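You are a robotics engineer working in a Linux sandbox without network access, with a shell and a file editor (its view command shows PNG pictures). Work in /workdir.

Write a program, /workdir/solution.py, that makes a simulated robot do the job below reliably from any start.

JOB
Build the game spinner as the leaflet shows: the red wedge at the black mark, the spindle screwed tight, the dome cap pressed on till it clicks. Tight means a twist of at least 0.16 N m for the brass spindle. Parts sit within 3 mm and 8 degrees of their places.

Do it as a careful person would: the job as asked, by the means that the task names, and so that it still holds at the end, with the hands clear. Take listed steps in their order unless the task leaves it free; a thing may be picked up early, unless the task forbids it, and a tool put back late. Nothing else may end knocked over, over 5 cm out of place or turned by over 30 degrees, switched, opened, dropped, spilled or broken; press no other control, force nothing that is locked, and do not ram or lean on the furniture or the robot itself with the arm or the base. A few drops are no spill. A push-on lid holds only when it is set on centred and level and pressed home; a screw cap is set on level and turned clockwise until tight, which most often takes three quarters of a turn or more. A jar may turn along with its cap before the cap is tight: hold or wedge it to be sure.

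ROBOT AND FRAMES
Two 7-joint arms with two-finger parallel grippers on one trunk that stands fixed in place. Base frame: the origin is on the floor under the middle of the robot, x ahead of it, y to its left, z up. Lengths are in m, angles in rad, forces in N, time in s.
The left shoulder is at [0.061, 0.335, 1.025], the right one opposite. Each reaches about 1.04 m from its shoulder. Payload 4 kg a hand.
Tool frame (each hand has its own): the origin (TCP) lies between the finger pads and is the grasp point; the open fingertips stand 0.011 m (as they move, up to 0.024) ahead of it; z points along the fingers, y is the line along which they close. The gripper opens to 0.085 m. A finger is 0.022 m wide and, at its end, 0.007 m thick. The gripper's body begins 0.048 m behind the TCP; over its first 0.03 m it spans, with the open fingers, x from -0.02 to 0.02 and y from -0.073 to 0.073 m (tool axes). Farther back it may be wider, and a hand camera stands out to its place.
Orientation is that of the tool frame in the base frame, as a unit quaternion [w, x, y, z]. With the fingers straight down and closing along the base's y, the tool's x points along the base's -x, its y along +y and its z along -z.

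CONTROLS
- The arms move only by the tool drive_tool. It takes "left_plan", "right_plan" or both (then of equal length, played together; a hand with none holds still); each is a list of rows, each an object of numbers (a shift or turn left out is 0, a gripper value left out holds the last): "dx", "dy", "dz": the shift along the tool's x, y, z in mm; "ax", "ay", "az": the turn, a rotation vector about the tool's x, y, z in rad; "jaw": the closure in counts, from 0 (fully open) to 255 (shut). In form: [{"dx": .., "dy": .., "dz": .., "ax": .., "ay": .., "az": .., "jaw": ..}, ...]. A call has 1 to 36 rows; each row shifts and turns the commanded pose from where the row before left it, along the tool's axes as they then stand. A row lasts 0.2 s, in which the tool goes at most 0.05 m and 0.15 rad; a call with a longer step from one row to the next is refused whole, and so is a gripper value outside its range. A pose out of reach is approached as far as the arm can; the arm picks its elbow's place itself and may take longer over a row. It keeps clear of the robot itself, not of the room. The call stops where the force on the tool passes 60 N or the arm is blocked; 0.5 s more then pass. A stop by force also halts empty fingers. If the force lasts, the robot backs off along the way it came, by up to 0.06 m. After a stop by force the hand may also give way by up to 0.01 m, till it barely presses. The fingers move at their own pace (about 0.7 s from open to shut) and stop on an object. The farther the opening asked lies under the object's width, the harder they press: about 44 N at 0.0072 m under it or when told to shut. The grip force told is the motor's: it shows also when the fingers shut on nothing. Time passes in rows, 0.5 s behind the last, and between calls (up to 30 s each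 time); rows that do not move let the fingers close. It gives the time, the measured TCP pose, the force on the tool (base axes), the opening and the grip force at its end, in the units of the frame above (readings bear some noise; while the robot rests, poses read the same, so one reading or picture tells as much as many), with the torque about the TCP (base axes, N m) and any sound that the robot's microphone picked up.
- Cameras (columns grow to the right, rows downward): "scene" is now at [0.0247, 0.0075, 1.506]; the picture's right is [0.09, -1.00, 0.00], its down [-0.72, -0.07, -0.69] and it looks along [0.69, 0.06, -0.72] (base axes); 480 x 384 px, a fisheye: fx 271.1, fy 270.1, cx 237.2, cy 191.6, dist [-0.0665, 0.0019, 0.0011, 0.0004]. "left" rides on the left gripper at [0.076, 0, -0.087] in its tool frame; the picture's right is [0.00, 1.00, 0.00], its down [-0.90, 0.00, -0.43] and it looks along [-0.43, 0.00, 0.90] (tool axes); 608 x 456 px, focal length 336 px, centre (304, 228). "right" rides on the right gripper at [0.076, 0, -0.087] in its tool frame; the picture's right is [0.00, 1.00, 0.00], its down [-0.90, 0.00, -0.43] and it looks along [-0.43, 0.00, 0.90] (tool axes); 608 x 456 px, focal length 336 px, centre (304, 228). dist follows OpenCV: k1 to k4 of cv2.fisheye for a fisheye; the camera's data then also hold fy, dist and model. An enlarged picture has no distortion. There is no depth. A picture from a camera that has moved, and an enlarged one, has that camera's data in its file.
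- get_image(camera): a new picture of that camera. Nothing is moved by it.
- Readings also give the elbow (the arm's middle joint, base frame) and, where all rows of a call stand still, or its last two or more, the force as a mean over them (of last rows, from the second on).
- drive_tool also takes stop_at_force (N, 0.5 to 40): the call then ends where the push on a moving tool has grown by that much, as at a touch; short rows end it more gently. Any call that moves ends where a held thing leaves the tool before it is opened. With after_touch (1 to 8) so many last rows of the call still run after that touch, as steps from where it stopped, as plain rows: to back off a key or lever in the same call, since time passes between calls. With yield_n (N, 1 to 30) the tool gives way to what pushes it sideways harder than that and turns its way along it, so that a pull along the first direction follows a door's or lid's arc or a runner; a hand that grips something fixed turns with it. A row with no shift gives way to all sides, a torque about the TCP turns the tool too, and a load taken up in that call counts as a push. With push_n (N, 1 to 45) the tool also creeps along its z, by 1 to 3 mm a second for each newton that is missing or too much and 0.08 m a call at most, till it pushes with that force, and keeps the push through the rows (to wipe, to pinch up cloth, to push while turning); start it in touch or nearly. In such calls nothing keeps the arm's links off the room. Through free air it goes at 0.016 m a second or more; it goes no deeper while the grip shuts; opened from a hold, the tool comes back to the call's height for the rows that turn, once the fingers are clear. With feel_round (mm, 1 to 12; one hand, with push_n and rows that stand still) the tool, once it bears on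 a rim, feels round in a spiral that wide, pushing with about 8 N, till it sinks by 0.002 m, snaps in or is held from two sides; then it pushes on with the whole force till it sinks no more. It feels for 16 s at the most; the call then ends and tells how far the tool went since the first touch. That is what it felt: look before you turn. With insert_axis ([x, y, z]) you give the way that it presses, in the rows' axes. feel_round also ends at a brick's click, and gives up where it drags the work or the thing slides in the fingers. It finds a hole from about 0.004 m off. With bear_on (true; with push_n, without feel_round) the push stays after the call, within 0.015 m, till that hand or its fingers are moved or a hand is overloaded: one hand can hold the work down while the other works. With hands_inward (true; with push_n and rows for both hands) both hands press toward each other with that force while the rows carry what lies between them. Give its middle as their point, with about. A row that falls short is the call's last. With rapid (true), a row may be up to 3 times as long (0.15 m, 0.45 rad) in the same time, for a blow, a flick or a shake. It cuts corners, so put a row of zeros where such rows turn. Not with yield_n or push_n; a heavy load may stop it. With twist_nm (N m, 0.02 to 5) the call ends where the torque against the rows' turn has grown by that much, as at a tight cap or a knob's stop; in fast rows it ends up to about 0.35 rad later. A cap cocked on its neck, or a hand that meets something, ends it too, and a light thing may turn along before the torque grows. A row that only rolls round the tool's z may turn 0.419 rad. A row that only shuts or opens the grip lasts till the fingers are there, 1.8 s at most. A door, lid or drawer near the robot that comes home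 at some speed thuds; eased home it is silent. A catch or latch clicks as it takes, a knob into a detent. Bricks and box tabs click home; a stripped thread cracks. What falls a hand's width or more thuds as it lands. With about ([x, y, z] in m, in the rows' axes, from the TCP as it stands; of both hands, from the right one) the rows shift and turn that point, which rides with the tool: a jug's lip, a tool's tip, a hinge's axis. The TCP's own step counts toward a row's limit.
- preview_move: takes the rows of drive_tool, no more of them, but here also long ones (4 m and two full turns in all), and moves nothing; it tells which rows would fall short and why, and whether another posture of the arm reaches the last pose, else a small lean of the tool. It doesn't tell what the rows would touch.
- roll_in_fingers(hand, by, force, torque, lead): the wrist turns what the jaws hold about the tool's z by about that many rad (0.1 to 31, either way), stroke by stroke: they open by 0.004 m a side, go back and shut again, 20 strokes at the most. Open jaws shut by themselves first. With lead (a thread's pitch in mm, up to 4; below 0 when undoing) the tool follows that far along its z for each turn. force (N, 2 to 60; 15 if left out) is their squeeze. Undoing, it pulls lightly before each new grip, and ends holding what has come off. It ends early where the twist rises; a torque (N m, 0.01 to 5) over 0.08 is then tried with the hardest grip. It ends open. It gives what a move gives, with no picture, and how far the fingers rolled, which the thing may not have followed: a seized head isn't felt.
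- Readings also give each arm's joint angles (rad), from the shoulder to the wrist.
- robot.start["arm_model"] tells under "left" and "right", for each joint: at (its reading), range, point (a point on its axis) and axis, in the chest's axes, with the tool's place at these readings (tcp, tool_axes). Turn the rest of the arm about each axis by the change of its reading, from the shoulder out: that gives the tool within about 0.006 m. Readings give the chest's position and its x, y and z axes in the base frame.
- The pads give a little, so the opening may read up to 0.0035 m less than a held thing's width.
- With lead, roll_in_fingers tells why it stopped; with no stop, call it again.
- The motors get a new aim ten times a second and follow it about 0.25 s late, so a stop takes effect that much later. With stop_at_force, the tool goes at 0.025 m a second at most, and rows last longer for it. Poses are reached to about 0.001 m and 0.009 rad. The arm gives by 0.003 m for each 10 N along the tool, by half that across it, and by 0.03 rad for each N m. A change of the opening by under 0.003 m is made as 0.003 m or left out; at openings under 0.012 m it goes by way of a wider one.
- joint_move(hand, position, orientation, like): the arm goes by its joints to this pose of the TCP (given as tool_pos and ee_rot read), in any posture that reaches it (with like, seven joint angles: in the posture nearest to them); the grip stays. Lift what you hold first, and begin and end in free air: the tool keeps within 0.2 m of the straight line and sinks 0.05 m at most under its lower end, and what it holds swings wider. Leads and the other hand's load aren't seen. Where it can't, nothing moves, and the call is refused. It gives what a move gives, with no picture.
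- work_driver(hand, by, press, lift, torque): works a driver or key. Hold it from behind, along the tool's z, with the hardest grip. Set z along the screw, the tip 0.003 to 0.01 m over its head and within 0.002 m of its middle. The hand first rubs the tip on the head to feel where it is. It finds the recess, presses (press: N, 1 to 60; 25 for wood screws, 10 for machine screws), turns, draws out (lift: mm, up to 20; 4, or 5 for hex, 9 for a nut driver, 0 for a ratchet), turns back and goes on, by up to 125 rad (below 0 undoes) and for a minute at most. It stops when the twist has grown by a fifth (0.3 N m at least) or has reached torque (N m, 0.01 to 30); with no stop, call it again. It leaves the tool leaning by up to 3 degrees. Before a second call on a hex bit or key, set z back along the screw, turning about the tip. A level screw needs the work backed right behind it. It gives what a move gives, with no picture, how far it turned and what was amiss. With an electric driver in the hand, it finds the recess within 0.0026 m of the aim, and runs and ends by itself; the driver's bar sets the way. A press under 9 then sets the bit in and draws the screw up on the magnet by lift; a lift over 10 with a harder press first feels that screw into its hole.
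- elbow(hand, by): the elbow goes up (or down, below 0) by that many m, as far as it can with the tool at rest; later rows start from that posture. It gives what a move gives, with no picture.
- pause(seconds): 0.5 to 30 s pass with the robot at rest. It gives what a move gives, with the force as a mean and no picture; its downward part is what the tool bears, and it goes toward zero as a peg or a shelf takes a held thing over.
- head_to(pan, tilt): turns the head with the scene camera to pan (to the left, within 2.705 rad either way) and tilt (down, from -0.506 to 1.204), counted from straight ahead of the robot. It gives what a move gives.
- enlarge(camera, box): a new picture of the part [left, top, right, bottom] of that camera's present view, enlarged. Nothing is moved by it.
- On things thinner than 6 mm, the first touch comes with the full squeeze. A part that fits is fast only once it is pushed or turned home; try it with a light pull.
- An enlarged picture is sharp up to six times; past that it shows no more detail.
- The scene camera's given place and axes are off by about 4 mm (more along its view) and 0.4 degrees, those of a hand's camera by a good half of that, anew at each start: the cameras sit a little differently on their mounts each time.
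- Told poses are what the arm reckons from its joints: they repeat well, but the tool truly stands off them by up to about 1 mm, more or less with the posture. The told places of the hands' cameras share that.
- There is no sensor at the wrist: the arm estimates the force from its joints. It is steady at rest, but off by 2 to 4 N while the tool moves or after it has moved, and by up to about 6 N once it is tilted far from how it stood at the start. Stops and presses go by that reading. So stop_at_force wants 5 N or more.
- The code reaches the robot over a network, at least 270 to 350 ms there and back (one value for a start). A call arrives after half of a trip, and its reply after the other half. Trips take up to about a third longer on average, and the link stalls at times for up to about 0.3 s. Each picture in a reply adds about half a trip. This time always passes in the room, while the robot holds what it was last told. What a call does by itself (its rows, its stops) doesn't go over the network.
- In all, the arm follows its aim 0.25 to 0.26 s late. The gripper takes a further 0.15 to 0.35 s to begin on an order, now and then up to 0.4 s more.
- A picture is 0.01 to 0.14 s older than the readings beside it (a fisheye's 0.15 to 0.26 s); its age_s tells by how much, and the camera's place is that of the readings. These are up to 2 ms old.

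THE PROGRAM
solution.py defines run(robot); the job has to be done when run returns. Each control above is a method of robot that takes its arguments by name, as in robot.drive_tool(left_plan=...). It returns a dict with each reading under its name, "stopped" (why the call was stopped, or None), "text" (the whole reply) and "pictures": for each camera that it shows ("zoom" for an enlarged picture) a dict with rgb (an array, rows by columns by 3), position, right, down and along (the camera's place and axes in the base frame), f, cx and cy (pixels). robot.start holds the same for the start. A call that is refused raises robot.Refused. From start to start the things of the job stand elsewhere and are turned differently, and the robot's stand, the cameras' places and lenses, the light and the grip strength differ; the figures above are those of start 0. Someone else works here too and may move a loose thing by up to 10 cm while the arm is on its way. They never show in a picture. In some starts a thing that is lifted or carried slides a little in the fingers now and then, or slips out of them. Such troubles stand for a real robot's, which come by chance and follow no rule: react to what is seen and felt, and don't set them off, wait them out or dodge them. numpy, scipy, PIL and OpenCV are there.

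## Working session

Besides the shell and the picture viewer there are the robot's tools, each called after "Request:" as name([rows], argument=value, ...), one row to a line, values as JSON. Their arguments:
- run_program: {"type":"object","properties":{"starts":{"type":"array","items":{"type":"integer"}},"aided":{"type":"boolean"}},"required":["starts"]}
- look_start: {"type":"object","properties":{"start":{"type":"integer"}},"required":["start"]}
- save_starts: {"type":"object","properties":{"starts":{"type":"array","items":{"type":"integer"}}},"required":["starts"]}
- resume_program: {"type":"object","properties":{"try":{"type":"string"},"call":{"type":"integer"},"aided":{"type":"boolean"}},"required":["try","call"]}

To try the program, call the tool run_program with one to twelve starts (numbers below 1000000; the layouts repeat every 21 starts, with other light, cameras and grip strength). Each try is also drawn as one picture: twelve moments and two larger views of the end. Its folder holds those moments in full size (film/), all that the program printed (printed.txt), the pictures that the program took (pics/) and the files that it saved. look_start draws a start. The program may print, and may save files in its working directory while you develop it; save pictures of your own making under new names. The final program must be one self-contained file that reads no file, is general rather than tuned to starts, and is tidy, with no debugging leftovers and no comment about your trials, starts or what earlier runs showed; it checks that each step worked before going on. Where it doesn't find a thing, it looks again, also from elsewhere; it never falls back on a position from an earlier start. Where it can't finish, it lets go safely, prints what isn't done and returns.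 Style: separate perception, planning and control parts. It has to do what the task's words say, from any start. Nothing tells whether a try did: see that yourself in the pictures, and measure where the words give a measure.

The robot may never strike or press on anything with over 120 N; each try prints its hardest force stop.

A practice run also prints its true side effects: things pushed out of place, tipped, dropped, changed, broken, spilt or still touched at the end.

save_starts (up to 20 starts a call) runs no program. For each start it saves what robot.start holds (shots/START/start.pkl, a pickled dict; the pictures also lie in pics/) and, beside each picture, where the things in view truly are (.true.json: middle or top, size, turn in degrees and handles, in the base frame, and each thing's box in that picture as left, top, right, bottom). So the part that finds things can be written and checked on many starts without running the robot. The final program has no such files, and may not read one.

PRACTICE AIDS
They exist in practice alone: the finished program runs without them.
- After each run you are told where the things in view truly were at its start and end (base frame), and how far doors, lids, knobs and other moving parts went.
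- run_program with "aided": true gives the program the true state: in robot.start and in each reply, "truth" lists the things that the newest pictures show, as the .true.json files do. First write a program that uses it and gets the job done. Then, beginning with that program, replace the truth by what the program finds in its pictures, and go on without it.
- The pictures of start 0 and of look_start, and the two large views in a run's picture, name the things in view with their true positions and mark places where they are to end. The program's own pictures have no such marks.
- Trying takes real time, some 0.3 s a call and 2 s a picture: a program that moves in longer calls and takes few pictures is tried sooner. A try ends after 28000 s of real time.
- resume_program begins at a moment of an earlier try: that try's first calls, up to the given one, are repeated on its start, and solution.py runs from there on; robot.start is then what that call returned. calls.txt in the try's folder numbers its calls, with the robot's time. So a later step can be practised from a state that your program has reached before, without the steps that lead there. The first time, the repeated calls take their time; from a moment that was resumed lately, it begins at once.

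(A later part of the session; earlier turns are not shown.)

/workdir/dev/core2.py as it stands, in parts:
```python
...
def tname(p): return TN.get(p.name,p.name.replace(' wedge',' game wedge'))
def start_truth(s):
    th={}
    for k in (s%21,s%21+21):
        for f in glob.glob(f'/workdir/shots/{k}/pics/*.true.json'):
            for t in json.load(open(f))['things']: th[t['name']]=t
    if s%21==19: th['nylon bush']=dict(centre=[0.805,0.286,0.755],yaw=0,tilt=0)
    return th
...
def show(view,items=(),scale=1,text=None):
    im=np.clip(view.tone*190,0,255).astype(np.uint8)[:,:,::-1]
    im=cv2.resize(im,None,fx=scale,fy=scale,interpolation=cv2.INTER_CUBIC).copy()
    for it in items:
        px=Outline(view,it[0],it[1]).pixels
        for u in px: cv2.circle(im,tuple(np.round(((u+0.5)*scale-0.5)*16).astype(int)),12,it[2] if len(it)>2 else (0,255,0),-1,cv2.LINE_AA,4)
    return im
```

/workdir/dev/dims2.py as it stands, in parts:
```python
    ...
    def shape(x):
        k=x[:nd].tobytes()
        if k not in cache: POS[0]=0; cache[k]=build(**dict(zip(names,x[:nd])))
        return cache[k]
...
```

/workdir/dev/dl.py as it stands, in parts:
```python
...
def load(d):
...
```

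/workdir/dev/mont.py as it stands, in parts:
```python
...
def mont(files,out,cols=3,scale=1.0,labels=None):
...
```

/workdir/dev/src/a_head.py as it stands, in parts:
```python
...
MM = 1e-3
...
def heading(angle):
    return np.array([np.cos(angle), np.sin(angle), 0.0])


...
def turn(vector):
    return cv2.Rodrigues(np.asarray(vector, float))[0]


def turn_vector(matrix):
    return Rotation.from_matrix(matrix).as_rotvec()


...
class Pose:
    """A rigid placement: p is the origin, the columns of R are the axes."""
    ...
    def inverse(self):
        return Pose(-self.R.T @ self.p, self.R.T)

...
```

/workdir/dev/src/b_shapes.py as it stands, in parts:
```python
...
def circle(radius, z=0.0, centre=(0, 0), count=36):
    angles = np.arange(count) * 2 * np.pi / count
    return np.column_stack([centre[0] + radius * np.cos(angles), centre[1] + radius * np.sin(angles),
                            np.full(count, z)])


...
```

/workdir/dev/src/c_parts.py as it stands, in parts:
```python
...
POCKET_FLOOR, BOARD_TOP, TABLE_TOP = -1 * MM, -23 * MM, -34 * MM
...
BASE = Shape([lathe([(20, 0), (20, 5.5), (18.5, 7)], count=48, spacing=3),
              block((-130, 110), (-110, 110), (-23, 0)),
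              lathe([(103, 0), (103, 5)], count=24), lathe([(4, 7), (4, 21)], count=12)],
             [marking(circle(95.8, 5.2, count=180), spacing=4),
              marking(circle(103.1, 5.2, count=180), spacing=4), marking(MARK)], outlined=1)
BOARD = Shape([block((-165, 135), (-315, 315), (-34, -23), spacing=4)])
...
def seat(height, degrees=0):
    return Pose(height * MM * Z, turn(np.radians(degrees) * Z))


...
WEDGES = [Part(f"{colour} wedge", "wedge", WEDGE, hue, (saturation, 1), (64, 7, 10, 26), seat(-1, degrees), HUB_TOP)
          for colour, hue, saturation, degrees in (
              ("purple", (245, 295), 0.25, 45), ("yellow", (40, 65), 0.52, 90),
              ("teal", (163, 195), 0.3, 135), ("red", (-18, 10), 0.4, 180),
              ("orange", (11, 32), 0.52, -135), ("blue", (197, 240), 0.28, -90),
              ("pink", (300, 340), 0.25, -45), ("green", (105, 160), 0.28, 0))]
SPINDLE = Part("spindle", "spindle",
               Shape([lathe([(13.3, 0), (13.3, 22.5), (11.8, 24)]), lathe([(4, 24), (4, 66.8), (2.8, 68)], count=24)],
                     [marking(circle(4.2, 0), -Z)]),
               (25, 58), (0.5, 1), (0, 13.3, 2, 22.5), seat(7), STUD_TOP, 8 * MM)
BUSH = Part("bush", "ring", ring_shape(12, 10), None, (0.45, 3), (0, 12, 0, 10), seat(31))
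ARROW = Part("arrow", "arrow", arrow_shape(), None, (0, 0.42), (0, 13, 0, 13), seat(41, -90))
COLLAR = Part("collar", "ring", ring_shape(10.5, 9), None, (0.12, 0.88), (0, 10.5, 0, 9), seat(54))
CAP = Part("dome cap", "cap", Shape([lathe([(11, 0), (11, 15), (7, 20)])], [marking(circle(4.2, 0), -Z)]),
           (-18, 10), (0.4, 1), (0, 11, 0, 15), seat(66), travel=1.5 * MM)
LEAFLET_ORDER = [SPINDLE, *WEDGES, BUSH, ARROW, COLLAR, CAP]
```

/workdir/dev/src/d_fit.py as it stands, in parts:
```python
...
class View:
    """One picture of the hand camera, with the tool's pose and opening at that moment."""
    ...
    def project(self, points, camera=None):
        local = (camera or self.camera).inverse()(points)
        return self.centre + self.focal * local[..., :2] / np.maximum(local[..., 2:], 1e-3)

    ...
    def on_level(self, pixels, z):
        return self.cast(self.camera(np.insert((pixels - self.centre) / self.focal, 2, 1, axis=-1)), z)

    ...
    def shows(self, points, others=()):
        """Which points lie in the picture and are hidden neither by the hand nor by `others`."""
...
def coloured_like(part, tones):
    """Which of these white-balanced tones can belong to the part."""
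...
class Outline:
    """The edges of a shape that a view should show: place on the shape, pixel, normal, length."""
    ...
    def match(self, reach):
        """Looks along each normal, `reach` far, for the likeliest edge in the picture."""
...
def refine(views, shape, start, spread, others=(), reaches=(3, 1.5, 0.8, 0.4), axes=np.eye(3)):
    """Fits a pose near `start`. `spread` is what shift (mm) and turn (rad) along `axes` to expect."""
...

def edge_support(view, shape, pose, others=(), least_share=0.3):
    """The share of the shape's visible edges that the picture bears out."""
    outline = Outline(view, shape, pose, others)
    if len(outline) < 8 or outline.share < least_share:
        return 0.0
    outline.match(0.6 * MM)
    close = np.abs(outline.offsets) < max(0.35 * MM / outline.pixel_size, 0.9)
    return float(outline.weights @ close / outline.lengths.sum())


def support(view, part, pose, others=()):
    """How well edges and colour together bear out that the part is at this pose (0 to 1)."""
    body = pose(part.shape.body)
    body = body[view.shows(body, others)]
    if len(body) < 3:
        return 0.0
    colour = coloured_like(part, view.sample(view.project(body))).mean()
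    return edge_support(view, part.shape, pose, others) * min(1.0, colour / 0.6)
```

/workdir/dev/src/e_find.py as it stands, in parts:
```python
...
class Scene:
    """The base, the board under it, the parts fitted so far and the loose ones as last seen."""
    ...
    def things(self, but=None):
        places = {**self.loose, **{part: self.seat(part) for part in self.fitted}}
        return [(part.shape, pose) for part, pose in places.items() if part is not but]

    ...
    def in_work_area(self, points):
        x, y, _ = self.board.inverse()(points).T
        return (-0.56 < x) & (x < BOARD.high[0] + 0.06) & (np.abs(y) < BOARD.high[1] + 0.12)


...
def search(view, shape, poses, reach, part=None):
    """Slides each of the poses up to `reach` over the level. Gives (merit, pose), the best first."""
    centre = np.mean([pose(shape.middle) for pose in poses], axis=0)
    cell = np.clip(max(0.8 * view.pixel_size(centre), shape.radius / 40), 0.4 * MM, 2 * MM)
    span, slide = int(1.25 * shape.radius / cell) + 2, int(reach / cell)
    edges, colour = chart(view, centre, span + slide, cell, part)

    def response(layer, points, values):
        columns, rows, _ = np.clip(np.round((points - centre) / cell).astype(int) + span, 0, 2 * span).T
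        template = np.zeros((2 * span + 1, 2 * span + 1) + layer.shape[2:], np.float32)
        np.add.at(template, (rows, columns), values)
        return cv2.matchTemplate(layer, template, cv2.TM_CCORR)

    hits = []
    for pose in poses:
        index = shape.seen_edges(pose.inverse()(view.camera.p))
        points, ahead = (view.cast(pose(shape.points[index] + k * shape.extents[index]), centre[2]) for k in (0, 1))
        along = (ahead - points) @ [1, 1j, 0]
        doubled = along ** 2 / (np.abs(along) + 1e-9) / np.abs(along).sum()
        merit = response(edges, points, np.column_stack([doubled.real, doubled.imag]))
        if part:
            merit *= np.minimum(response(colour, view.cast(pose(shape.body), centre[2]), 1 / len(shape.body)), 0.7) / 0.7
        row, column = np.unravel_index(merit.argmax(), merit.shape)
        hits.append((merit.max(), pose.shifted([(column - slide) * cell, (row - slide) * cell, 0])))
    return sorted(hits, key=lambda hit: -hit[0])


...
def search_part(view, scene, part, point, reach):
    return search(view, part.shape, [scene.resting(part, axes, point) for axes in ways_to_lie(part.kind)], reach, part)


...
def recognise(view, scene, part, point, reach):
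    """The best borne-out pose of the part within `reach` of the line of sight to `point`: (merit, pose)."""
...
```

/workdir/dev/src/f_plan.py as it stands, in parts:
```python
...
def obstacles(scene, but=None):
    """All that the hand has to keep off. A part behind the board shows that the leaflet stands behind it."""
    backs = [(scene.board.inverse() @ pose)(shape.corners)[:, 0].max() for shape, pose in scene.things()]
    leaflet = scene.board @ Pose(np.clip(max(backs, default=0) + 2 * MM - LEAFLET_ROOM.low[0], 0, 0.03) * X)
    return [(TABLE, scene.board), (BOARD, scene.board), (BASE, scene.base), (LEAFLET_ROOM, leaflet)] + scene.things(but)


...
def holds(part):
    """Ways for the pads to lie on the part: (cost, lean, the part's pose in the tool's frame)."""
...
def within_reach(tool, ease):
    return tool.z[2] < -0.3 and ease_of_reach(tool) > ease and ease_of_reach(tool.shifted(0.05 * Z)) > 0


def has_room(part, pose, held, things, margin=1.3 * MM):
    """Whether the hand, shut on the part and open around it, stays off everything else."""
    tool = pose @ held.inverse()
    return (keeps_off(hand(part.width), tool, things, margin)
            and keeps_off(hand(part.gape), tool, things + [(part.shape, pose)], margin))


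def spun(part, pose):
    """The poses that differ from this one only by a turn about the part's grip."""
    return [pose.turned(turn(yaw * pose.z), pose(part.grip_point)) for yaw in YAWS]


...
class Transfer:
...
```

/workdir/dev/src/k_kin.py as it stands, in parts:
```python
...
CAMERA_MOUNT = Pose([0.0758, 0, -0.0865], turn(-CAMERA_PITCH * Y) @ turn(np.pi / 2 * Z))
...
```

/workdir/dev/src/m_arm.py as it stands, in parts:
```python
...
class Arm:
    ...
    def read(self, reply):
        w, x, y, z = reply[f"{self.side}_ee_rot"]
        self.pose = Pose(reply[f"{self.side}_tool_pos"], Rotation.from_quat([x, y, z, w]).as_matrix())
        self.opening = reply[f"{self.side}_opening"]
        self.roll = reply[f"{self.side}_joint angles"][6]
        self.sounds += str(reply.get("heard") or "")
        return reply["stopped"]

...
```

```bash
cd /workdir/dev; cat > rl.py <<'EOF'
"""dev: replay a logged run: views by call number, traced calls with their arguments"""
from core2 import *
import pickle,glob,cv2
PARTS={p.name:p for p in LEAFLET_ORDER}
class Run:
    def __init__(s,d):
        if not d.startswith('/'): d=sorted(glob.glob('/workdir/runs/'+d+'*'))[0]
        s.d=d; s.log=pickle.load(open(d+'/log.pkl','rb'))
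        files=sorted((f for f in glob.glob(d+'/pics/*.png') if not f.split('/')[-1].startswith('000')),key=lambda f:int(f.split('/')[-1].split('_')[0]))
        s.pics={}; s.replies={}; s.calls=[]; k=0; s.opening={}; op=0.085
        s.mount=CAMERA_MOUNT; s.balance=np.ones(3)
        for e in s.log:
            n,name=e[0],e[1]
            if name=='call':
                s.calls.append((n,e[2],e[3][0],e[3][1]))
                for a in e[3][0][1]:
                    if isinstance(a,tuple) and a[0]=='View': s.mount=Pose(*a[3][1:]); s.balance=a[4]
                continue
            if name=='note': continue
            r=e[3]; s.replies[n]=(name,e[2],r); op=r.get('left_opening',op)
            if name=='start': s.pics[0]=(r['pictures']['left'],d+'/pics/000_left.png',op); continue
            for c,p in r['pictures'].items():
                s.pics[n]=(p,files[k],op); k+=1
    def pic(s,n):
        p,f,op=s.pics[n]; p=dict(p); p['rgb']=cv2.imread(f)[:,:,::-1].copy(); return p
    def view(s,n,mount=None,balance=None):
        v=View(s.pic(n),s.pics[n][2],mount or s.mount,s.balance if balance is None else balance); v.n=n; return v
    def un(s,x):
        if not isinstance(x,tuple): return x
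        t=x[0]
        if t=='Pose': return Pose(x[1],x[2])
        if t=='Part': return PARTS[x[1]]
        if t=='View': return s.view(x[1],s.un(x[3]),x[4])
        if t=='Scene':
            sc=Scene(s.un(x[1])); sc.board=s.un(x[2]); sc.loose={PARTS[k]:s.un(v) for k,v in x[3].items()}; sc.fitted=[PARTS[k] for k in x[4]]; return sc
        if t=='Transfer': return Transfer(s.un(x[1]),s.un(x[2]),s.un(x[3]),x[4])
        if t=='List': return [s.un(y) for y in x[1]]
        return x
    def call(s,n,name,k=0):
        c=[c for c in s.calls if c[0]==n and c[1]==name][k]
        return s.un(c[2]),s.un(c[3])
def P(x): return 'P(%s z%s y%.1f)'%((x.p*1e3).round(1),x.z.round(2),np.degrees(x.yaw)) if x is not None else 'None'
EOF
cat > t1.py <<'EOF'
from rl import *
r=Run('014')
ims=[];L=[]
for n in (25,26,35,272,360,384):
    a,res=r.call(n,'recognise'); ims.append(show(a[0],[(a[2].shape,res[1])])); L.append('%d %s %.2f'%(n,a[2].name,res[0]))
mont(ims,'m.png',3,0.8,L)
EOF
python3 t1.py
```

```text
(no output)
```

View /workdir/dev/m.png

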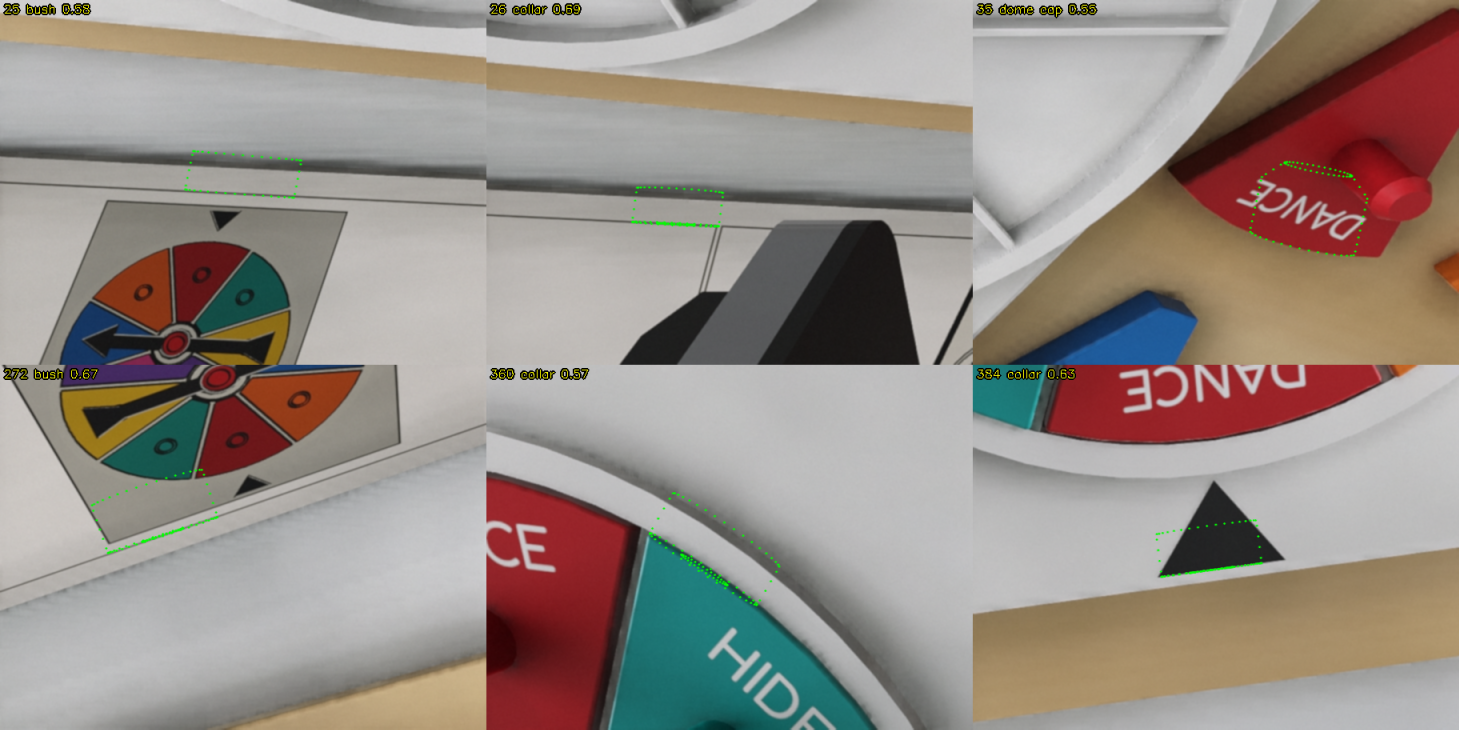

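```bash
cd /workdir/dev; sed -n '100,125p' ../runs/014_start0/events.txt | cut -c1-200 | grep -n -i -B6 -A8 "left the tool" | head -30; cat t_spot.py; cat > t2.py <<'EOF'
from rl import *
r=Run('014')
def es(view,shape,pose,others,pw):
    o=Outline(view,shape,pose,others)
    if len(o)<8: return 0,0
    o.match(0.6*MM); close=np.abs(o.offsets)<max(0.35*MM/o.pixel_size,0.9)
    b=o.weights*close
    d=np.array([heading(a)[:2] for a in np.arange(8)*np.pi/8]); al=(o.normals@d.T)**pw
    return b.sum()/o.lengths.sum(), ((b@al+0.5)/(o.lengths@al+1)).min()
for c in r.calls:
    if c[1]=='recognise':
        a,res=r.call(c[0],'recognise')
        if res[0]<0.45: continue
        v,sc,p=a[:3]; oth=sc.things(p)+[(BASE,sc.base)]
        print(c[0],p.name[:6],'%.2f'%res[0],np.round([es(v,p.shape,res[1],oth,k)[1] for k in (2,4)],2),'T' if res[1].tilt<1e-3 or c[0] in(304,306) else '',end=' | ')
EOF
python3 t2.py
```

```text
5- 136     recognise ['red wedge'] -> (0.847, P([628.5 542.6 760.3] z[0. 0. 1.] y-0.6)) (0.4s)
6- 136   locate ['red wedge'] -> P([628.5 542.5 760.4] z[0. 0. 1.] y-0.5) tool P([686.5 528.6 900.6] z[ 0.   -0.02 -1.  ] y90.1) open 26.5
7- 136     plan_transfer ['red wedge'] -> T(src P([628.5 542.5 760.4] z[0. 0. 1.] y-0.5) held P([56.   0.  34.3] z[ 0.  0. -1.] y180.0) goal P([703.7 369.9 782.7] z[0. 0. 1.] y180.0) True) (1.7s)
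8- 138     fit_again ['red wedge'] -> P([629.  542.5 760.6] z[ 0. -0.  1.] y-0.2) (0.0s)
9- 140   lower [] -> False tool P([684.9 541.7 794.8] z[-0. -0. -1.] y-179.9) open 26.5
10- 142   pick ['red wedge'] -> None tool P([685.  541.7 810.2] z[ 0.  0. -1.] y-179.9) open 14.0
11: 144 stopped: stopped in row 4 (left hand): the held thing left the tool; the commanded pose is now the measured one
12- 144 !! insert: the part is not in the fingers
13- 146     fit_loose ['red wedge'] -> (0.052, P([623.6 516.7 760.1] z[0. 0. 1.] y1.7)) (0.1s)
14- 146     recognise ['red wedge'] -> (0.864, P([629.2 551.6 760.5] z[0. 0. 1.] y-19.6)) (0.4s)
15- 146   locate ['red wedge'] -> P([629.2 551.6 760.5] z[0. 0. 1.] y-19.6) tool P([692.3 514.3 901. ] z[ 0.03 -0.01 -1.  ] y156.5) open 0.0
16- 146     plan_transfer ['red wedge'] -> T(src P([629.2 551.6 760.5] z[0. 0. 1.] y-19.6) held P([-42.3 -45.3  34.3] z[ 0.  0. -1.] y45.0) goal P([703.7 369.9 782.7] z[0. 0. 1.] y180.0) True) (0.6s)
17- 148     fit_again ['red wedge'] -> P([629.  551.5 760.3] z[-0.  0.  1.] y-19.6) (0.0s)
18- 150   lower [] -> False tool P([686.5 529.1 794.5] z[ 0. -0. -1.] y25.4) open 25.9
19- 152   pick ['red wedge'] -> None tool P([687.3 529.1 810. ] z[ 0.   -0.01 -1.  ] y25.4) open 14.0
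from core2 import *
import pickle,time
C=pickle.load(open('cal007.pkl','rb'))
for s in C:
    log,pics=load('../runs/007_start%d'%s); c=C[s]; th=start_truth(s)
    V={p['tag']:View(p['pic'],0.0853,Pose(c[0],c[1]),c[4]) for p in pics}
    scene=Scene(Pose(c[2],c[3])); out=[]; T=time.time()
    scene.board=refine([V['board']],BOARD,scene.base,(5,5,0,0,0,0.03),[(BASE,scene.base)],(6,3,1.5))
    print(s,'board',(scene.board.p-scene.base.p)*1e3, round(edge_support(V['board'],BOARD,scene.board,[(BASE,scene.base)]),2))
    for part in WEDGES+[ARROW,SPINDLE,CAP,BUSH,COLLAR]:
        tc=np.array(th[tname(part)]['centre']); o=part.name[:6]
        for tag in ('board','front','back'):
            v=V[tag]; t=time.time(); S=sightings(v,scene,part); t=time.time()-t
            rank=[i for i,p in enumerate(S) if np.linalg.norm(p-tc)<0.02]
            o+=' %s:%s/%d(%.1fs)'%(tag[0:2],rank[0] if rank else '-',len(S),t)
            if rank:
                m,pose=recognise(v,scene,part,S[rank[0]],0.01)
                if pose is not None:
                    o+=' m%.2f e%s tilt %d/%d'%(m,((pose(part.shape.middle)-tc)*1e3).round(0).astype(int).tolist(),np.degrees(pose.tilt),th[tname(part)]['tilt']); scene.loose[part]=pose
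                break
        if part.kind!='wedge' or ' m' not in o or m<0.7 or rank[0]: print('  ',o)
    print('  total',round(time.time()-T))
17 purple 0.93 [0.89 0.87] T | 18 red we 0.93 [0.9  0.88] T | 19 orange 0.93 [0.9 0.9] T | 20 blue w 0.71 [0.62 0.61] T | 21 arrow 0.85 [0.75 0.72] T | 23 dome c 0.45 [0.21 0.16]  | 25 bush 0.58 [0.04 0.03]  | 26 collar 0.69 [0.05 0.03]  | 30 yellow 0.78 [0.69 0.63] T | 31 teal w 0.92 [0.89 0.86] T | 32 pink w 0.92 [0.88 0.87] T | 33 green  0.87 [0.83 0.81] T | 34 spindl 0.90 [0.89 0.88] T | 35 dome c 0.55 [0.22 0.16]  | 37 spindl 0.87 [0.82 0.79] T | 72 purple 0.94 [0.9  0.89] T | 94 yellow 0.94 [0.91 0.9 ] T | 116 teal w 0.89 [0.88 0.87] T | 136 red we 0.85 [0.79 0.75] T | 146 red we 0.86 [0.84 0.83] T | 166 orange 0.95 [0.93 0.92] T | 195 blue w 0.97 [0.96 0.95]  | 216 pink w 0.95 [0.89 0.88] T | 223 pink w 0.73 [0.69 0.65] T | 225 pink w 0.72 [0.64 0.61] T | 245 pink w 0.83 [0.78 0.75]  | 251 green  0.82 [0.76 0.71] T | 272 bush 0.67 [0.23 0.22]  | 278 bush 0.66 [0.5  0.49]  | 283 bush 0.46 [0.23 0.21]  | 284 bush 0.46 [0.17 0.12]  | 286 bush 0.61 [0.11 0.03]  | 288 bush 0.63 [0.27 0.22]  | 294 bush 0.55 [0.06 0.04]  | 304 bush 0.97 [0.94 0.92] T | 306 bush 0.98 [0.95 0.93] T | 330 arrow 0.87 [0.81 0.78] T | 353 collar 0.51 [0.04 0.03]  | 355 collar 0.61 [0.1  0.03]  | 360 collar 0.57 [0.14 0.04]  | 362 collar 0.56 [0.04 0.03]  | 366 collar 0.57 [0.05 0.03]  | 373 collar 0.62 [0.04 0.03]  | 382 collar 0.48 [0.05 0.03]  | 384 collar 0.63 [0.19 0.15]  | 386 collar 0.63 [0.19 0.14]  | 391 collar 0.52 [0.13 0.04]  | 393 collar 0.57 [0.07 0.05]  | 397 collar 0.60 [0.09 0.03]  | 402 collar 0.49 [0.09 0.03]  | 404 collar 0.51 [0.09 0.03]  | 406 collar 0.54 [0.09 0.04]  | 411 collar 0.59 [0.12 0.05]  | 413 collar 0.58 [0.08 0.07]  |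 418 collar 0.48 [0.08 0.03]  | 421 collar 0.47 [0.07 0.03]  | 422 collar 0.50 [0.06 0.03]  | 423 collar 0.60 [0.29 0.26]  | 429 collar 0.53 [0.13 0.04]  | 431 collar 0.56 [0.05 0.04]  | 435 collar 0.55 [0.11 0.1 ]  | 440 collar 0.49 [0.03 0.03]  | 441 collar 0.62 [0.03 0.03]  | 443 collar 0.53 [0.08 0.03]  | 448 collar 0.55 [0.13 0.04]  | 450 collar 0.55 [0.06 0.05]  | 454 collar 0.53 [0.03 0.03]  | 459 collar 0.49 [0.07 0.03]  | 460 collar 0.46 [0.36 0.36]  | 462 collar 0.64 [0.42 0.42]  | 469 collar 0.52 [0.13 0.04]  | 471 collar 0.57 [0.07 0.06]  | 
```

```bash
cd /workdir/dev; python3 - <<'EOF'
import re
s=open('src/d_fit.py').read()
old=s[s.index('def edge_support'):s.index('def support(')]
new='''def edge_support(view, shape, pose, others=(), least_share=0.3):
    """The share of the shape's visible edges that the picture bears out, in the direction where it is least."""
    outline = Outline(view, shape, pose, others)
    if len(outline) < 8 or outline.share < least_share:
        return 0.0
    outline.match(0.6 * MM)
    close = np.abs(outline.offsets) < max(0.35 * MM / outline.pixel_size, 0.9)
    across = (outline.normals @ circle(1, count=16)[:8, :2].T) ** 2
    return float(((outline.weights * close) @ across / (outline.lengths @ across + 0.5)).min())


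'''
s=s.replace(old,new); open('src/d_fit.py','w').write(s)
s=open('src/e_find.py').read()
old=s[s.index("        doubled = along ** 2"):s.index("        if part:\n            merit *=")]
new='''        doubled = along ** 2 / (np.abs(along) + 1e-9)
        lengthwise = (doubled * doubled.sum().conjugate()).real > 0
        merit = np.minimum(*(response(edges, points[half], doubled[half, None].view(float) / np.abs(doubled[half]).sum())
                             for half in (lengthwise, ~lengthwise)))
'''
s=s.replace(old,new); open('src/e_find.py','w').write(s)
EOF
cat > t_spot.py <<'EOF'
from core2 import *
import pickle,time
C=pickle.load(open('cal007.pkl','rb'))
def sight_all(view, scene, part, tile=0.08):
    like = cv2.erode(np.uint8(coloured_like(part, view.tone) * view.clear), np.ones((3, 3)))
    points = view.on_level(2.0 * np.argwhere(like[::2, ::2])[:, ::-1], scene.board.p[2] + BOARD_TOP)
    tiles, counts = np.unique(np.round(points[scene.in_work_area(points)] / tile), axis=0, return_counts=True)
    out=[]
    for centre in tile*tiles[counts>2]:
        merit, pose = search_part(view, scene, part, centre, 0.55 * tile)[0]
        point = pose(part.shape.middle)
        if scene.in_work_area(point) and view.shows(pose(part.shape.body), scene.things(part)).mean() > 0.3: out.append((merit,point))
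    return sorted(out,key=lambda h:-h[0])
for s in (C if len(sys.argv)<2 else map(int,sys.argv[1:])):
    log,pics=load('../runs/007_start%d'%s); c=C[s]; th=start_truth(s)
    V={p['tag']:View(p['pic'],0.0853,Pose(c[0],c[1]),c[4]) for p in pics}
    scene=Scene(Pose(c[2],c[3])); out=[]; T=time.time()
    scene.board=refine([V['board']],BOARD,scene.base,(5,5,0,0,0,0.03),[(BASE,scene.base)],(6,3,1.5))
    print(s, 'base',[round(edge_support(v,BASE,scene.base),2) for v in V.values()])
    for part in WEDGES+[ARROW,SPINDLE,CAP,BUSH,COLLAR]:
        tc=np.array(th[tname(part)]['centre']); o=part.name[:6]; tm=1
        for tag in ('board','front','back'):
            v=V[tag]; t=time.time(); S=sight_all(v,scene,part); t=time.time()-t
            tr=[h for h in S if np.linalg.norm(h[1]-tc)<0.02]; fa=[h for h in S if np.linalg.norm(h[1]-tc)>=0.04]
            o+=' %s:%s/%s(%.0fs)'%(tag[0:2],'%.2f'%tr[0][0] if tr else '-',','.join('%.2f'%h[0] for h in fa[:2]),t)
            if tr:
                m,pose=recognise(v,scene,part,tr[0][1],0.01); tm=tr[0][0]
                if pose is not None:
                    o+=' m%.2f e%s tilt %d/%d'%(m,((pose(part.shape.middle)-tc)*1e3).round(0).astype(int).tolist(),np.degrees(pose.tilt),th[tname(part)]['tilt']); scene.loose[part]=pose
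                break
        if part.kind!='wedge' or ' m' not in o or m<0.6 or tm<0.4: print('  ',o)
    print('  total',round(time.time()-T))
EOF
(python3 t_spot.py 0 7 12 > o1.txt &  python3 t_spot.py 16 19 20 > o2.txt; wait); cat o1.txt o2.txt
```

```text
0 base [0.0, 0.82, 0.87, 0.92, 0.89, 0.94, 0.89, 0.92, 0.88]
   purple bo:-/(1s) fr:-/(0s) ba:0.19/(1s)
   teal w bo:0.38/(1s) m0.26 e[9, 11, 0] tilt 0/0
   orange bo:0.40/(2s) m0.38 e[0, 11, 0] tilt 0/0
   arrow bo:0.16/0.20,0.18(13s) m0.64 e[-1, 1, 0] tilt 0/0
   spindl bo:0.45/0.31,0.28(6s) m0.64 e[0, 0, 0] tilt 0/0
   dome c bo:-/0.44,0.39(1s) fr:0.74/(1s) m0.57 e[-1, 0, -2] tilt 175/0
   bush bo:0.70/0.69,0.56(22s) m0.80 e[0, 1, 0] tilt 46/44
   collar bo:0.68/0.52,0.48(12s) m0.84 e[-1, 2, 4] tilt 12/0
  total 80
7 base [0.0, 0.93, 0.92, 0.91, 0.95, 0.94, 0.92, 0.85, 0.91]
   purple bo:-/(1s) fr:-/(0s) ba:0.16/0.09(2s)
   teal w bo:0.39/(2s) m0.30 e[11, 12, 1] tilt 0/0
   orange bo:0.27/(3s) m0.34 e[-1, -18, 1] tilt 0/0
   arrow bo:0.24/0.17,0.16(13s) m0.84 e[1, 1, 1] tilt 0/0
   spindl bo:0.52/0.31,0.27(6s) m0.78 e[0, 0, 0] tilt 88/90
   dome c bo:-/0.43,0.38(2s) fr:0.72/(0s) m0.82 e[0, 0, -1] tilt 0/0
   bush bo:0.88/0.61,0.59(16s) m0.99 e[0, 0, 0] tilt 0/0
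   collar bo:0.67/0.52,0.47(14s) m0.86 e[1, 0, 1] tilt 0/0
  total 80
12 base [0.0, 0.85, 0.83, 0.9, 0.87, 0.94, 0.89, 0.88, 0.88]
   purple bo:-/(0s) fr:-/(0s) ba:0.15/(1s)
   teal w bo:0.42/(2s) m0.21 e[11, 13, 0] tilt 0/0
   orange bo:0.41/(2s) m0.36 e[10, 6, 0] tilt 0/0
   arrow bo:0.15/0.20,0.16(12s)
   spindl bo:0.40/0.35,0.28(4s) m0.59 e[-1, 0, -1] tilt 91/90
   dome c bo:-/0.45,0.33(1s) fr:0.71/(0s) m0.43 e[0, 0, 0] tilt 0/0
   bush bo:0.32/0.58,0.54(18s) m0.39 e[4, -9, 2] tilt 91/39
   collar bo:0.72/0.56,0.52(12s) m0.87 e[0, 0, 1] tilt 0/0
  total 67
16 base [0.0, 0.93, 0.9, 0.85, 0.93, 0.91, 0.89, 0.87, 0.9]
   purple bo:-/(1s) fr:-/(0s) ba:0.16/0.07(2s)
   teal w bo:0.36/0.13(2s) m0.24 e[11, 12, 1] tilt 0/0
   orange bo:0.40/(4s) m0.39 e[1, 10, 1] tilt 5/0
   arrow bo:0.20/0.16,0.16(24s) m0.77 e[0, 1, 1] tilt 0/0
   spindl bo:0.44/0.28,0.28(9s) m0.66 e[1, 2, -2] tilt 87/88
   dome c bo:-/0.46,0.39(1s) fr:0.66/(0s) m0.81 e[0, 0, -1] tilt 3/0
   bush bo:0.70/0.44,0.42(20s) m0.91 e[1, 0, 4] tilt 11/0
   collar bo:-/0.57,0.52(17s) fr:-/0.49,0.47(14s) ba:-/0.50,0.44(17s)
  total 130
19 base [0.0, 0.87, 0.86, 0.9, 0.88, 0.91, 0.9, 0.78, 0.88]
   purple bo:-/(1s) fr:-/(0s) ba:0.20/(1s) m0.13 e[6, 13, -1] tilt 0/0
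   teal w bo:0.37/(2s) m0.24 e[10, 12, 0] tilt 0/0
   orange bo:0.38/(2s) m0.34 e[1, 9, 0] tilt 0/0
   arrow bo:0.21/0.21,0.19(12s) m0.74 e[0, 0, 0] tilt 0/0
   spindl bo:0.56/0.30,0.25(5s) m0.82 e[0, -1, -1] tilt 98/90
   dome c bo:0.71/0.40,0.36(2s) m0.73 e[-1, -1, -1] tilt 0/0
   bush bo:0.62/0.64,0.42(17s) m0.75 e[0, -1, -1] tilt 0/0
   collar bo:0.68/0.53,0.52(13s) m0.96 e[-1, 0, 0] tilt 0/0
  total 71
20 base [0.0, 0.84, 0.86, 0.91, 0.9, 0.93, 0.89, 0.85, 0.91]
   purple bo:-/(1s) fr:-/(0s) ba:0.12/(1s)
   teal w bo:0.37/(3s) m0.25 e[9, 15, 0] tilt 0/0
   orange bo:0.37/(2s) m0.36 e[-1, 10, 0] tilt 0/0
   arrow bo:0.15/0.16,0.16(11s)
   spindl bo:0.34/0.30,0.30(6s) m0.65 e[2, -1, -12] tilt 98/90
   dome c bo:0.70/0.51,0.43(2s) m0.76 e[0, 0, 0] tilt 0/0
   bush bo:0.86/0.45,0.40(18s) m0.77 e[-1, 1, 3] tilt 17/0
   collar bo:-/0.54,0.52(12s) fr:0.70/0.48,0.47(14s) m0.66 e[-1, 0, 0] tilt 0/0
  total 87
```

```bash
cd /workdir/dev; cat > t3.py <<'EOF'
from core2 import *
import pickle,time
C=pickle.load(open('cal007.pkl','rb'))
ims=[];L=[]
for s,part in ((16,COLLAR),(12,BUSH),(19,BUSH)):
    log,pics=load('../runs/007_start%d'%s); c=C[s]; th=start_truth(s)
    V={p['tag']:View(p['pic'],0.0853,Pose(c[0],c[1]),c[4]) for p in pics}
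    t=th[tname(part)]; print(s,t, th['spinner base']['centre'])
    tc=np.array(t['centre'])
    for tag in ('board','front','back'):
        v=V[tag]; px=v.project(tc); im=show(v,scale=4); x,y=(px*4).astype(int)
        im=cv2.copyMakeBorder(im,2000,2000,2000,2000,cv2.BORDER_CONSTANT)
        x=np.clip(x,-1500,4000);y=np.clip(y,-1500,3000)
        ims.append(im[y+2000-130:y+2000+130,x+2000-170:x+2000+170]); L.append('%d %s'%(s,tag))
mont(ims,'m.png',3,1,L)
EOF
python3 t3.py
```

```text
16 {'name': 'top collar', 'centre': [0.429, 0.355, 0.76], 'size': [0.021, 0.02, 0.009], 'yaw': 87.0, 'tilt': 90, 'foot_top_z': [0.746, 0.774], 'box': [234, 139, 251, 149]} [0.595, 0.37, 0.783]
12 {'name': 'nylon bush', 'centre': [0.797, 0.312, 0.761], 'size': [0.024, 0.023, 0.01], 'yaw': 69.0, 'tilt': 39, 'foot_top_z': [0.748, 0.775], 'box': [179, 361, 197, 370]} [0.645, 0.37, 0.783]
19 {'centre': [0.805, 0.286, 0.755], 'yaw': 0, 'tilt': 0} [0.645, 0.37, 0.783]
```

View /workdir/dev/m.png

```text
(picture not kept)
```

```bash
cd /workdir/dev; cat > t4.py <<'EOF'
from rl import *
r=Run('014')
def pose(rep):
    w,x,y,z=rep['left_ee_rot']; return Pose(rep['left_tool_pos'],Rotation.from_quat([x,y,z,w]).as_matrix())
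for rng in (range(48,54),range(177,189),range(261,267),range(143,145)):
  prev=pose(r.replies[rng[0]-1][2]) if 'left_ee_rot' in r.replies[rng[0]-1][2] else None
  for n in rng:
    name,kw,rep=r.replies[n]
    if name!='drive_tool': continue
    p=pose(rep); cmd=Pose()
    for row in kw['left_plan']: cmd=cmd@Pose(np.array([row['dx'],row['dy'],row['dz']])*MM,turn([row['ax'],row['ay'],row['az']]))
    print(n,len(kw['left_plan']),'cmd',(p.R@cmd.p*1e3).round(2),(p.R@turn_vector(cmd.R)).round(3),'-> p',(p.p*1e3).round(1),'z',p.z.round(3),'F',rep['left_ft_force'],(rep['stopped'] or '')[:30])
  print()
EOF
python3 t4.py
```

```text
49 2 cmd [-0.21 -0.37 -3.8 ] [ 0.001 -0.008  0.   ] -> p [704.  370.4 836.8] z [ 0.01   0.001 -1.   ] F [1.4, 0.7, -1.8] 
50 2 cmd [-0.38  0.25  0.09] [-0.01  -0.017  0.002] -> p [703.8 370.5 836.6] z [ 0.027 -0.007 -1.   ] F [1.5, 0.8, -1.5] 
51 2 cmd [-0.18  0.12 -0.21] [-0.004 -0.008 -0.   ] -> p [703.6 370.6 836.9] z [ 0.036 -0.005 -0.999] F [1.0, 1.3, -1.4] 
52 2 cmd [-0.15  0.04  0.29] [-0.005 -0.007 -0.   ] -> p [703.8 371.1 837. ] z [ 0.046 -0.01  -0.999] F [1.1, 1.2, -1.2] 
53 8 cmd [ -0.06   0.16 -15.02] [0. 0. 0.] -> p [703.8 370.  824.7] z [ 0.042 -0.001 -0.999] F [2.1, 0.1, 1.4] 

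178 2 cmd [ 0.02 -0.14 -4.2 ] [-0.004 -0.002  0.052] -> p [659.  324.9 829.8] z [ 0.002  0.001 -1.   ] F [0.2, 0.0, 0.8] 
179 2 cmd [ 0.28  0.01 -0.3 ] [-0.002  0.008 -0.   ] -> p [659.  324.9 829.8] z [-0.005 -0.002 -1.   ] F [0.2, 0.3, 0.8] 
180 9 cmd [  0.02   0.02 -17.  ] [0. 0. 0.] -> p [659.4 324.7 819.6] z [-0.003 -0.003 -1.   ] F [0.5, 1.2, 0.7] stopped in row 9 (left hand): 
181 3 cmd [-0.03 -0.02 14.5 ] [0. 0. 0.] -> p [659.2 324.8 834.2] z [-0.003 -0.003 -1.   ] F [0.1, 0.1, 0.1] 
184 2 cmd [-0.34  0.19 -3.5 ] [-0.    -0.009  0.005] -> p [659.4 324.6 831.1] z [ 0.007 -0.001 -1.   ] F [1.0, -0.2, 0.7] 
185 2 cmd [-0.8   0.31 -0.01] [0. 0. 0.] -> p [658.2 325.6 830.9] z [ 0.007 -0.001 -1.   ] F [1.2, -0.6, 0.8] 
186 2 cmd [0.12 0.3  0.29] [-0.02  -0.013  0.003] -> p [658.  326.4 831.2] z [ 0.018 -0.025 -1.   ] F [1.5, -0.5, 0.6] 
187 2 cmd [-0.18  0.57  0.27] [-0.023 -0.006 -0.   ] -> p [657.9 326.3 831.5] z [ 0.027 -0.045 -0.999] F [1.6, -0.1, 0.3] 
188 9 cmd [  0.04   0.02 -17.02] [0. 0. 0.] -> p [658.2 326.1 817.1] z [ 0.026 -0.043 -0.999] F [-0.3, 0.7, 4.2] 

262 2 cmd [-0.33  0.03 -4.53] [ 0.036  0.045 -0.007] -> p [766.4 370.2 831.1] z [ 0.129 -0.136 -0.982] F [-1.3, 0.8, -1.6] 
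263 2 cmd [-0.43 -0.42 -0.01] [ 0.011 -0.016  0.002] -> p [766.  370.2 832.4] z [ 0.144 -0.125 -0.982] F [-0.8, 1.4, -0.4] 
264 2 cmd [-0.37  0.08  0.54] [ 0.    -0.012 -0.002] -> p [765.9 370.5 832.2] z [ 0.152 -0.127 -0.98 ] F [-0.3, 1.2, -1.0] 
265 2 cmd [-0.05  0.2  -0.14] [-0.009 -0.002  0.002] -> p [765.9 370.4 831.5] z [ 0.153 -0.133 -0.979] F [0.0, 1.0, -0.6] 
266 9 cmd [ -0.03   0.01 -16.97] [0. 0. 0.] -> p [766.7 370.4 817.7] z [ 0.155 -0.134 -0.979] F [1.9, 1.0, 4.3] 

143 5 cmd [ 0.02 -0.   60.  ] [0. 0. 0.] -> p [684.9 542.  869.8] z [-0.002 -0.    -1.   ] F [1.0, 1.4, -0.2] 
144 28 cmd [-102.87 -142.78  -34.94] [ 0.009 -0.003 -3.137] -> p [680.2 518.5 869.8] z [ 0.002 -0.    -1.   ] F [0.6, 1.0, 0.4] stopped in row 4 (left hand): 
```

```bash
cd /workdir/dev; cat > t5.py <<'EOF'
from rl import *
r=Run('014')
(sc,part,pose),res=r.call(136,'plan_transfer')
things=obstacles(sc,part)
H=sorted(holds(part),key=lambda h:h[0]+1.2*h[1]**2)
for cost,lean,held in H[:14]:
    o=''
    for turned in spun(part,pose):
        h=held@turned.inverse()@pose
        a=within_reach(pose@h.inverse(),0.5); b=has_room(part,pose,h,things); g=sc.seat(part)
        c=within_reach(g@h.inverse(),0.5); d=has_room(part,g,h,things)
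        o+=' '+''.join('1' if x else '.' for x in (a,b,c,d)) if a and c and (b or d) else ' -'
    print('%.2f'%cost,round(np.degrees(lean)),(held(part.grip_point)*1e3).round(1),o)
EOF
python3 t5.py
```

```text
0.01 0 [ 0.   0.  14.3]  - - - - - - - - - - - - - - - - - - - - - - - -
0.01 -7 [ 0.   0.  14.3]  - - - - - - - - - - - - - - - - - - - - - - - -
0.01 7 [ 0.   0.  14.3]  - - - - - - - - - - - - - - - - - - - - - - - -
0.01 -14 [ 0.   0.  14.3]  - - - - - - - - - - - - - - - - - - - - - - - -
0.01 14 [ 0.   0.  14.3]  - - - - - - - - - - - - - - - - - - - - - - - -
0.10 0 [ 3.   0.  14.3]  - - - - - - - - - - - - - - - - - - - - - - - -
0.10 0 [-3.   0.  14.3]  - - - - - - - - - - - - - - - - - - - - - - - -
0.11 0 [ 0.   0.  16.3]  1.11 - - 1.11 1.11 1.11 1.11 1.11 1.11 1.11 1.11 1.11 - - 1.11 1.11 1.11 1.11 1.11 1.11 1.11 1.11 1.11 1.11
0.10 -7 [ 3.   0.  14.3]  - - - - - - - - - - - - - - - - - - - - - - - -
0.10 -7 [-3.   0.  14.3]  - - - - - - - - - - - - - - - - - - - - - - - -
0.10 7 [ 3.   0.  14.3]  - - - - - - - - - - - - - - - - - - - - - - - -
0.10 7 [-3.   0.  14.3]  - - - - - - - - - - - - - - - - - - - - - - - -
0.10 -7 [ 0.   0.  16.3]  1.11 - - 1.11 1.11 1.11 1.11 1.11 1.11 1.11 1.11 - - - 1.11 1.11 1.11 1.11 1.11 1.11 1.11 1.11 1.11 1.11
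0.10 7 [ 0.   0.  16.3]  1.11 - - 1.11 1.11 1.11 1.11 1.11 1.11 1.11 1.11 1.11 - - 1.11 1.11 1.11 1.11 1.11 1.11 1.11 1.11 1.11 1.11
```

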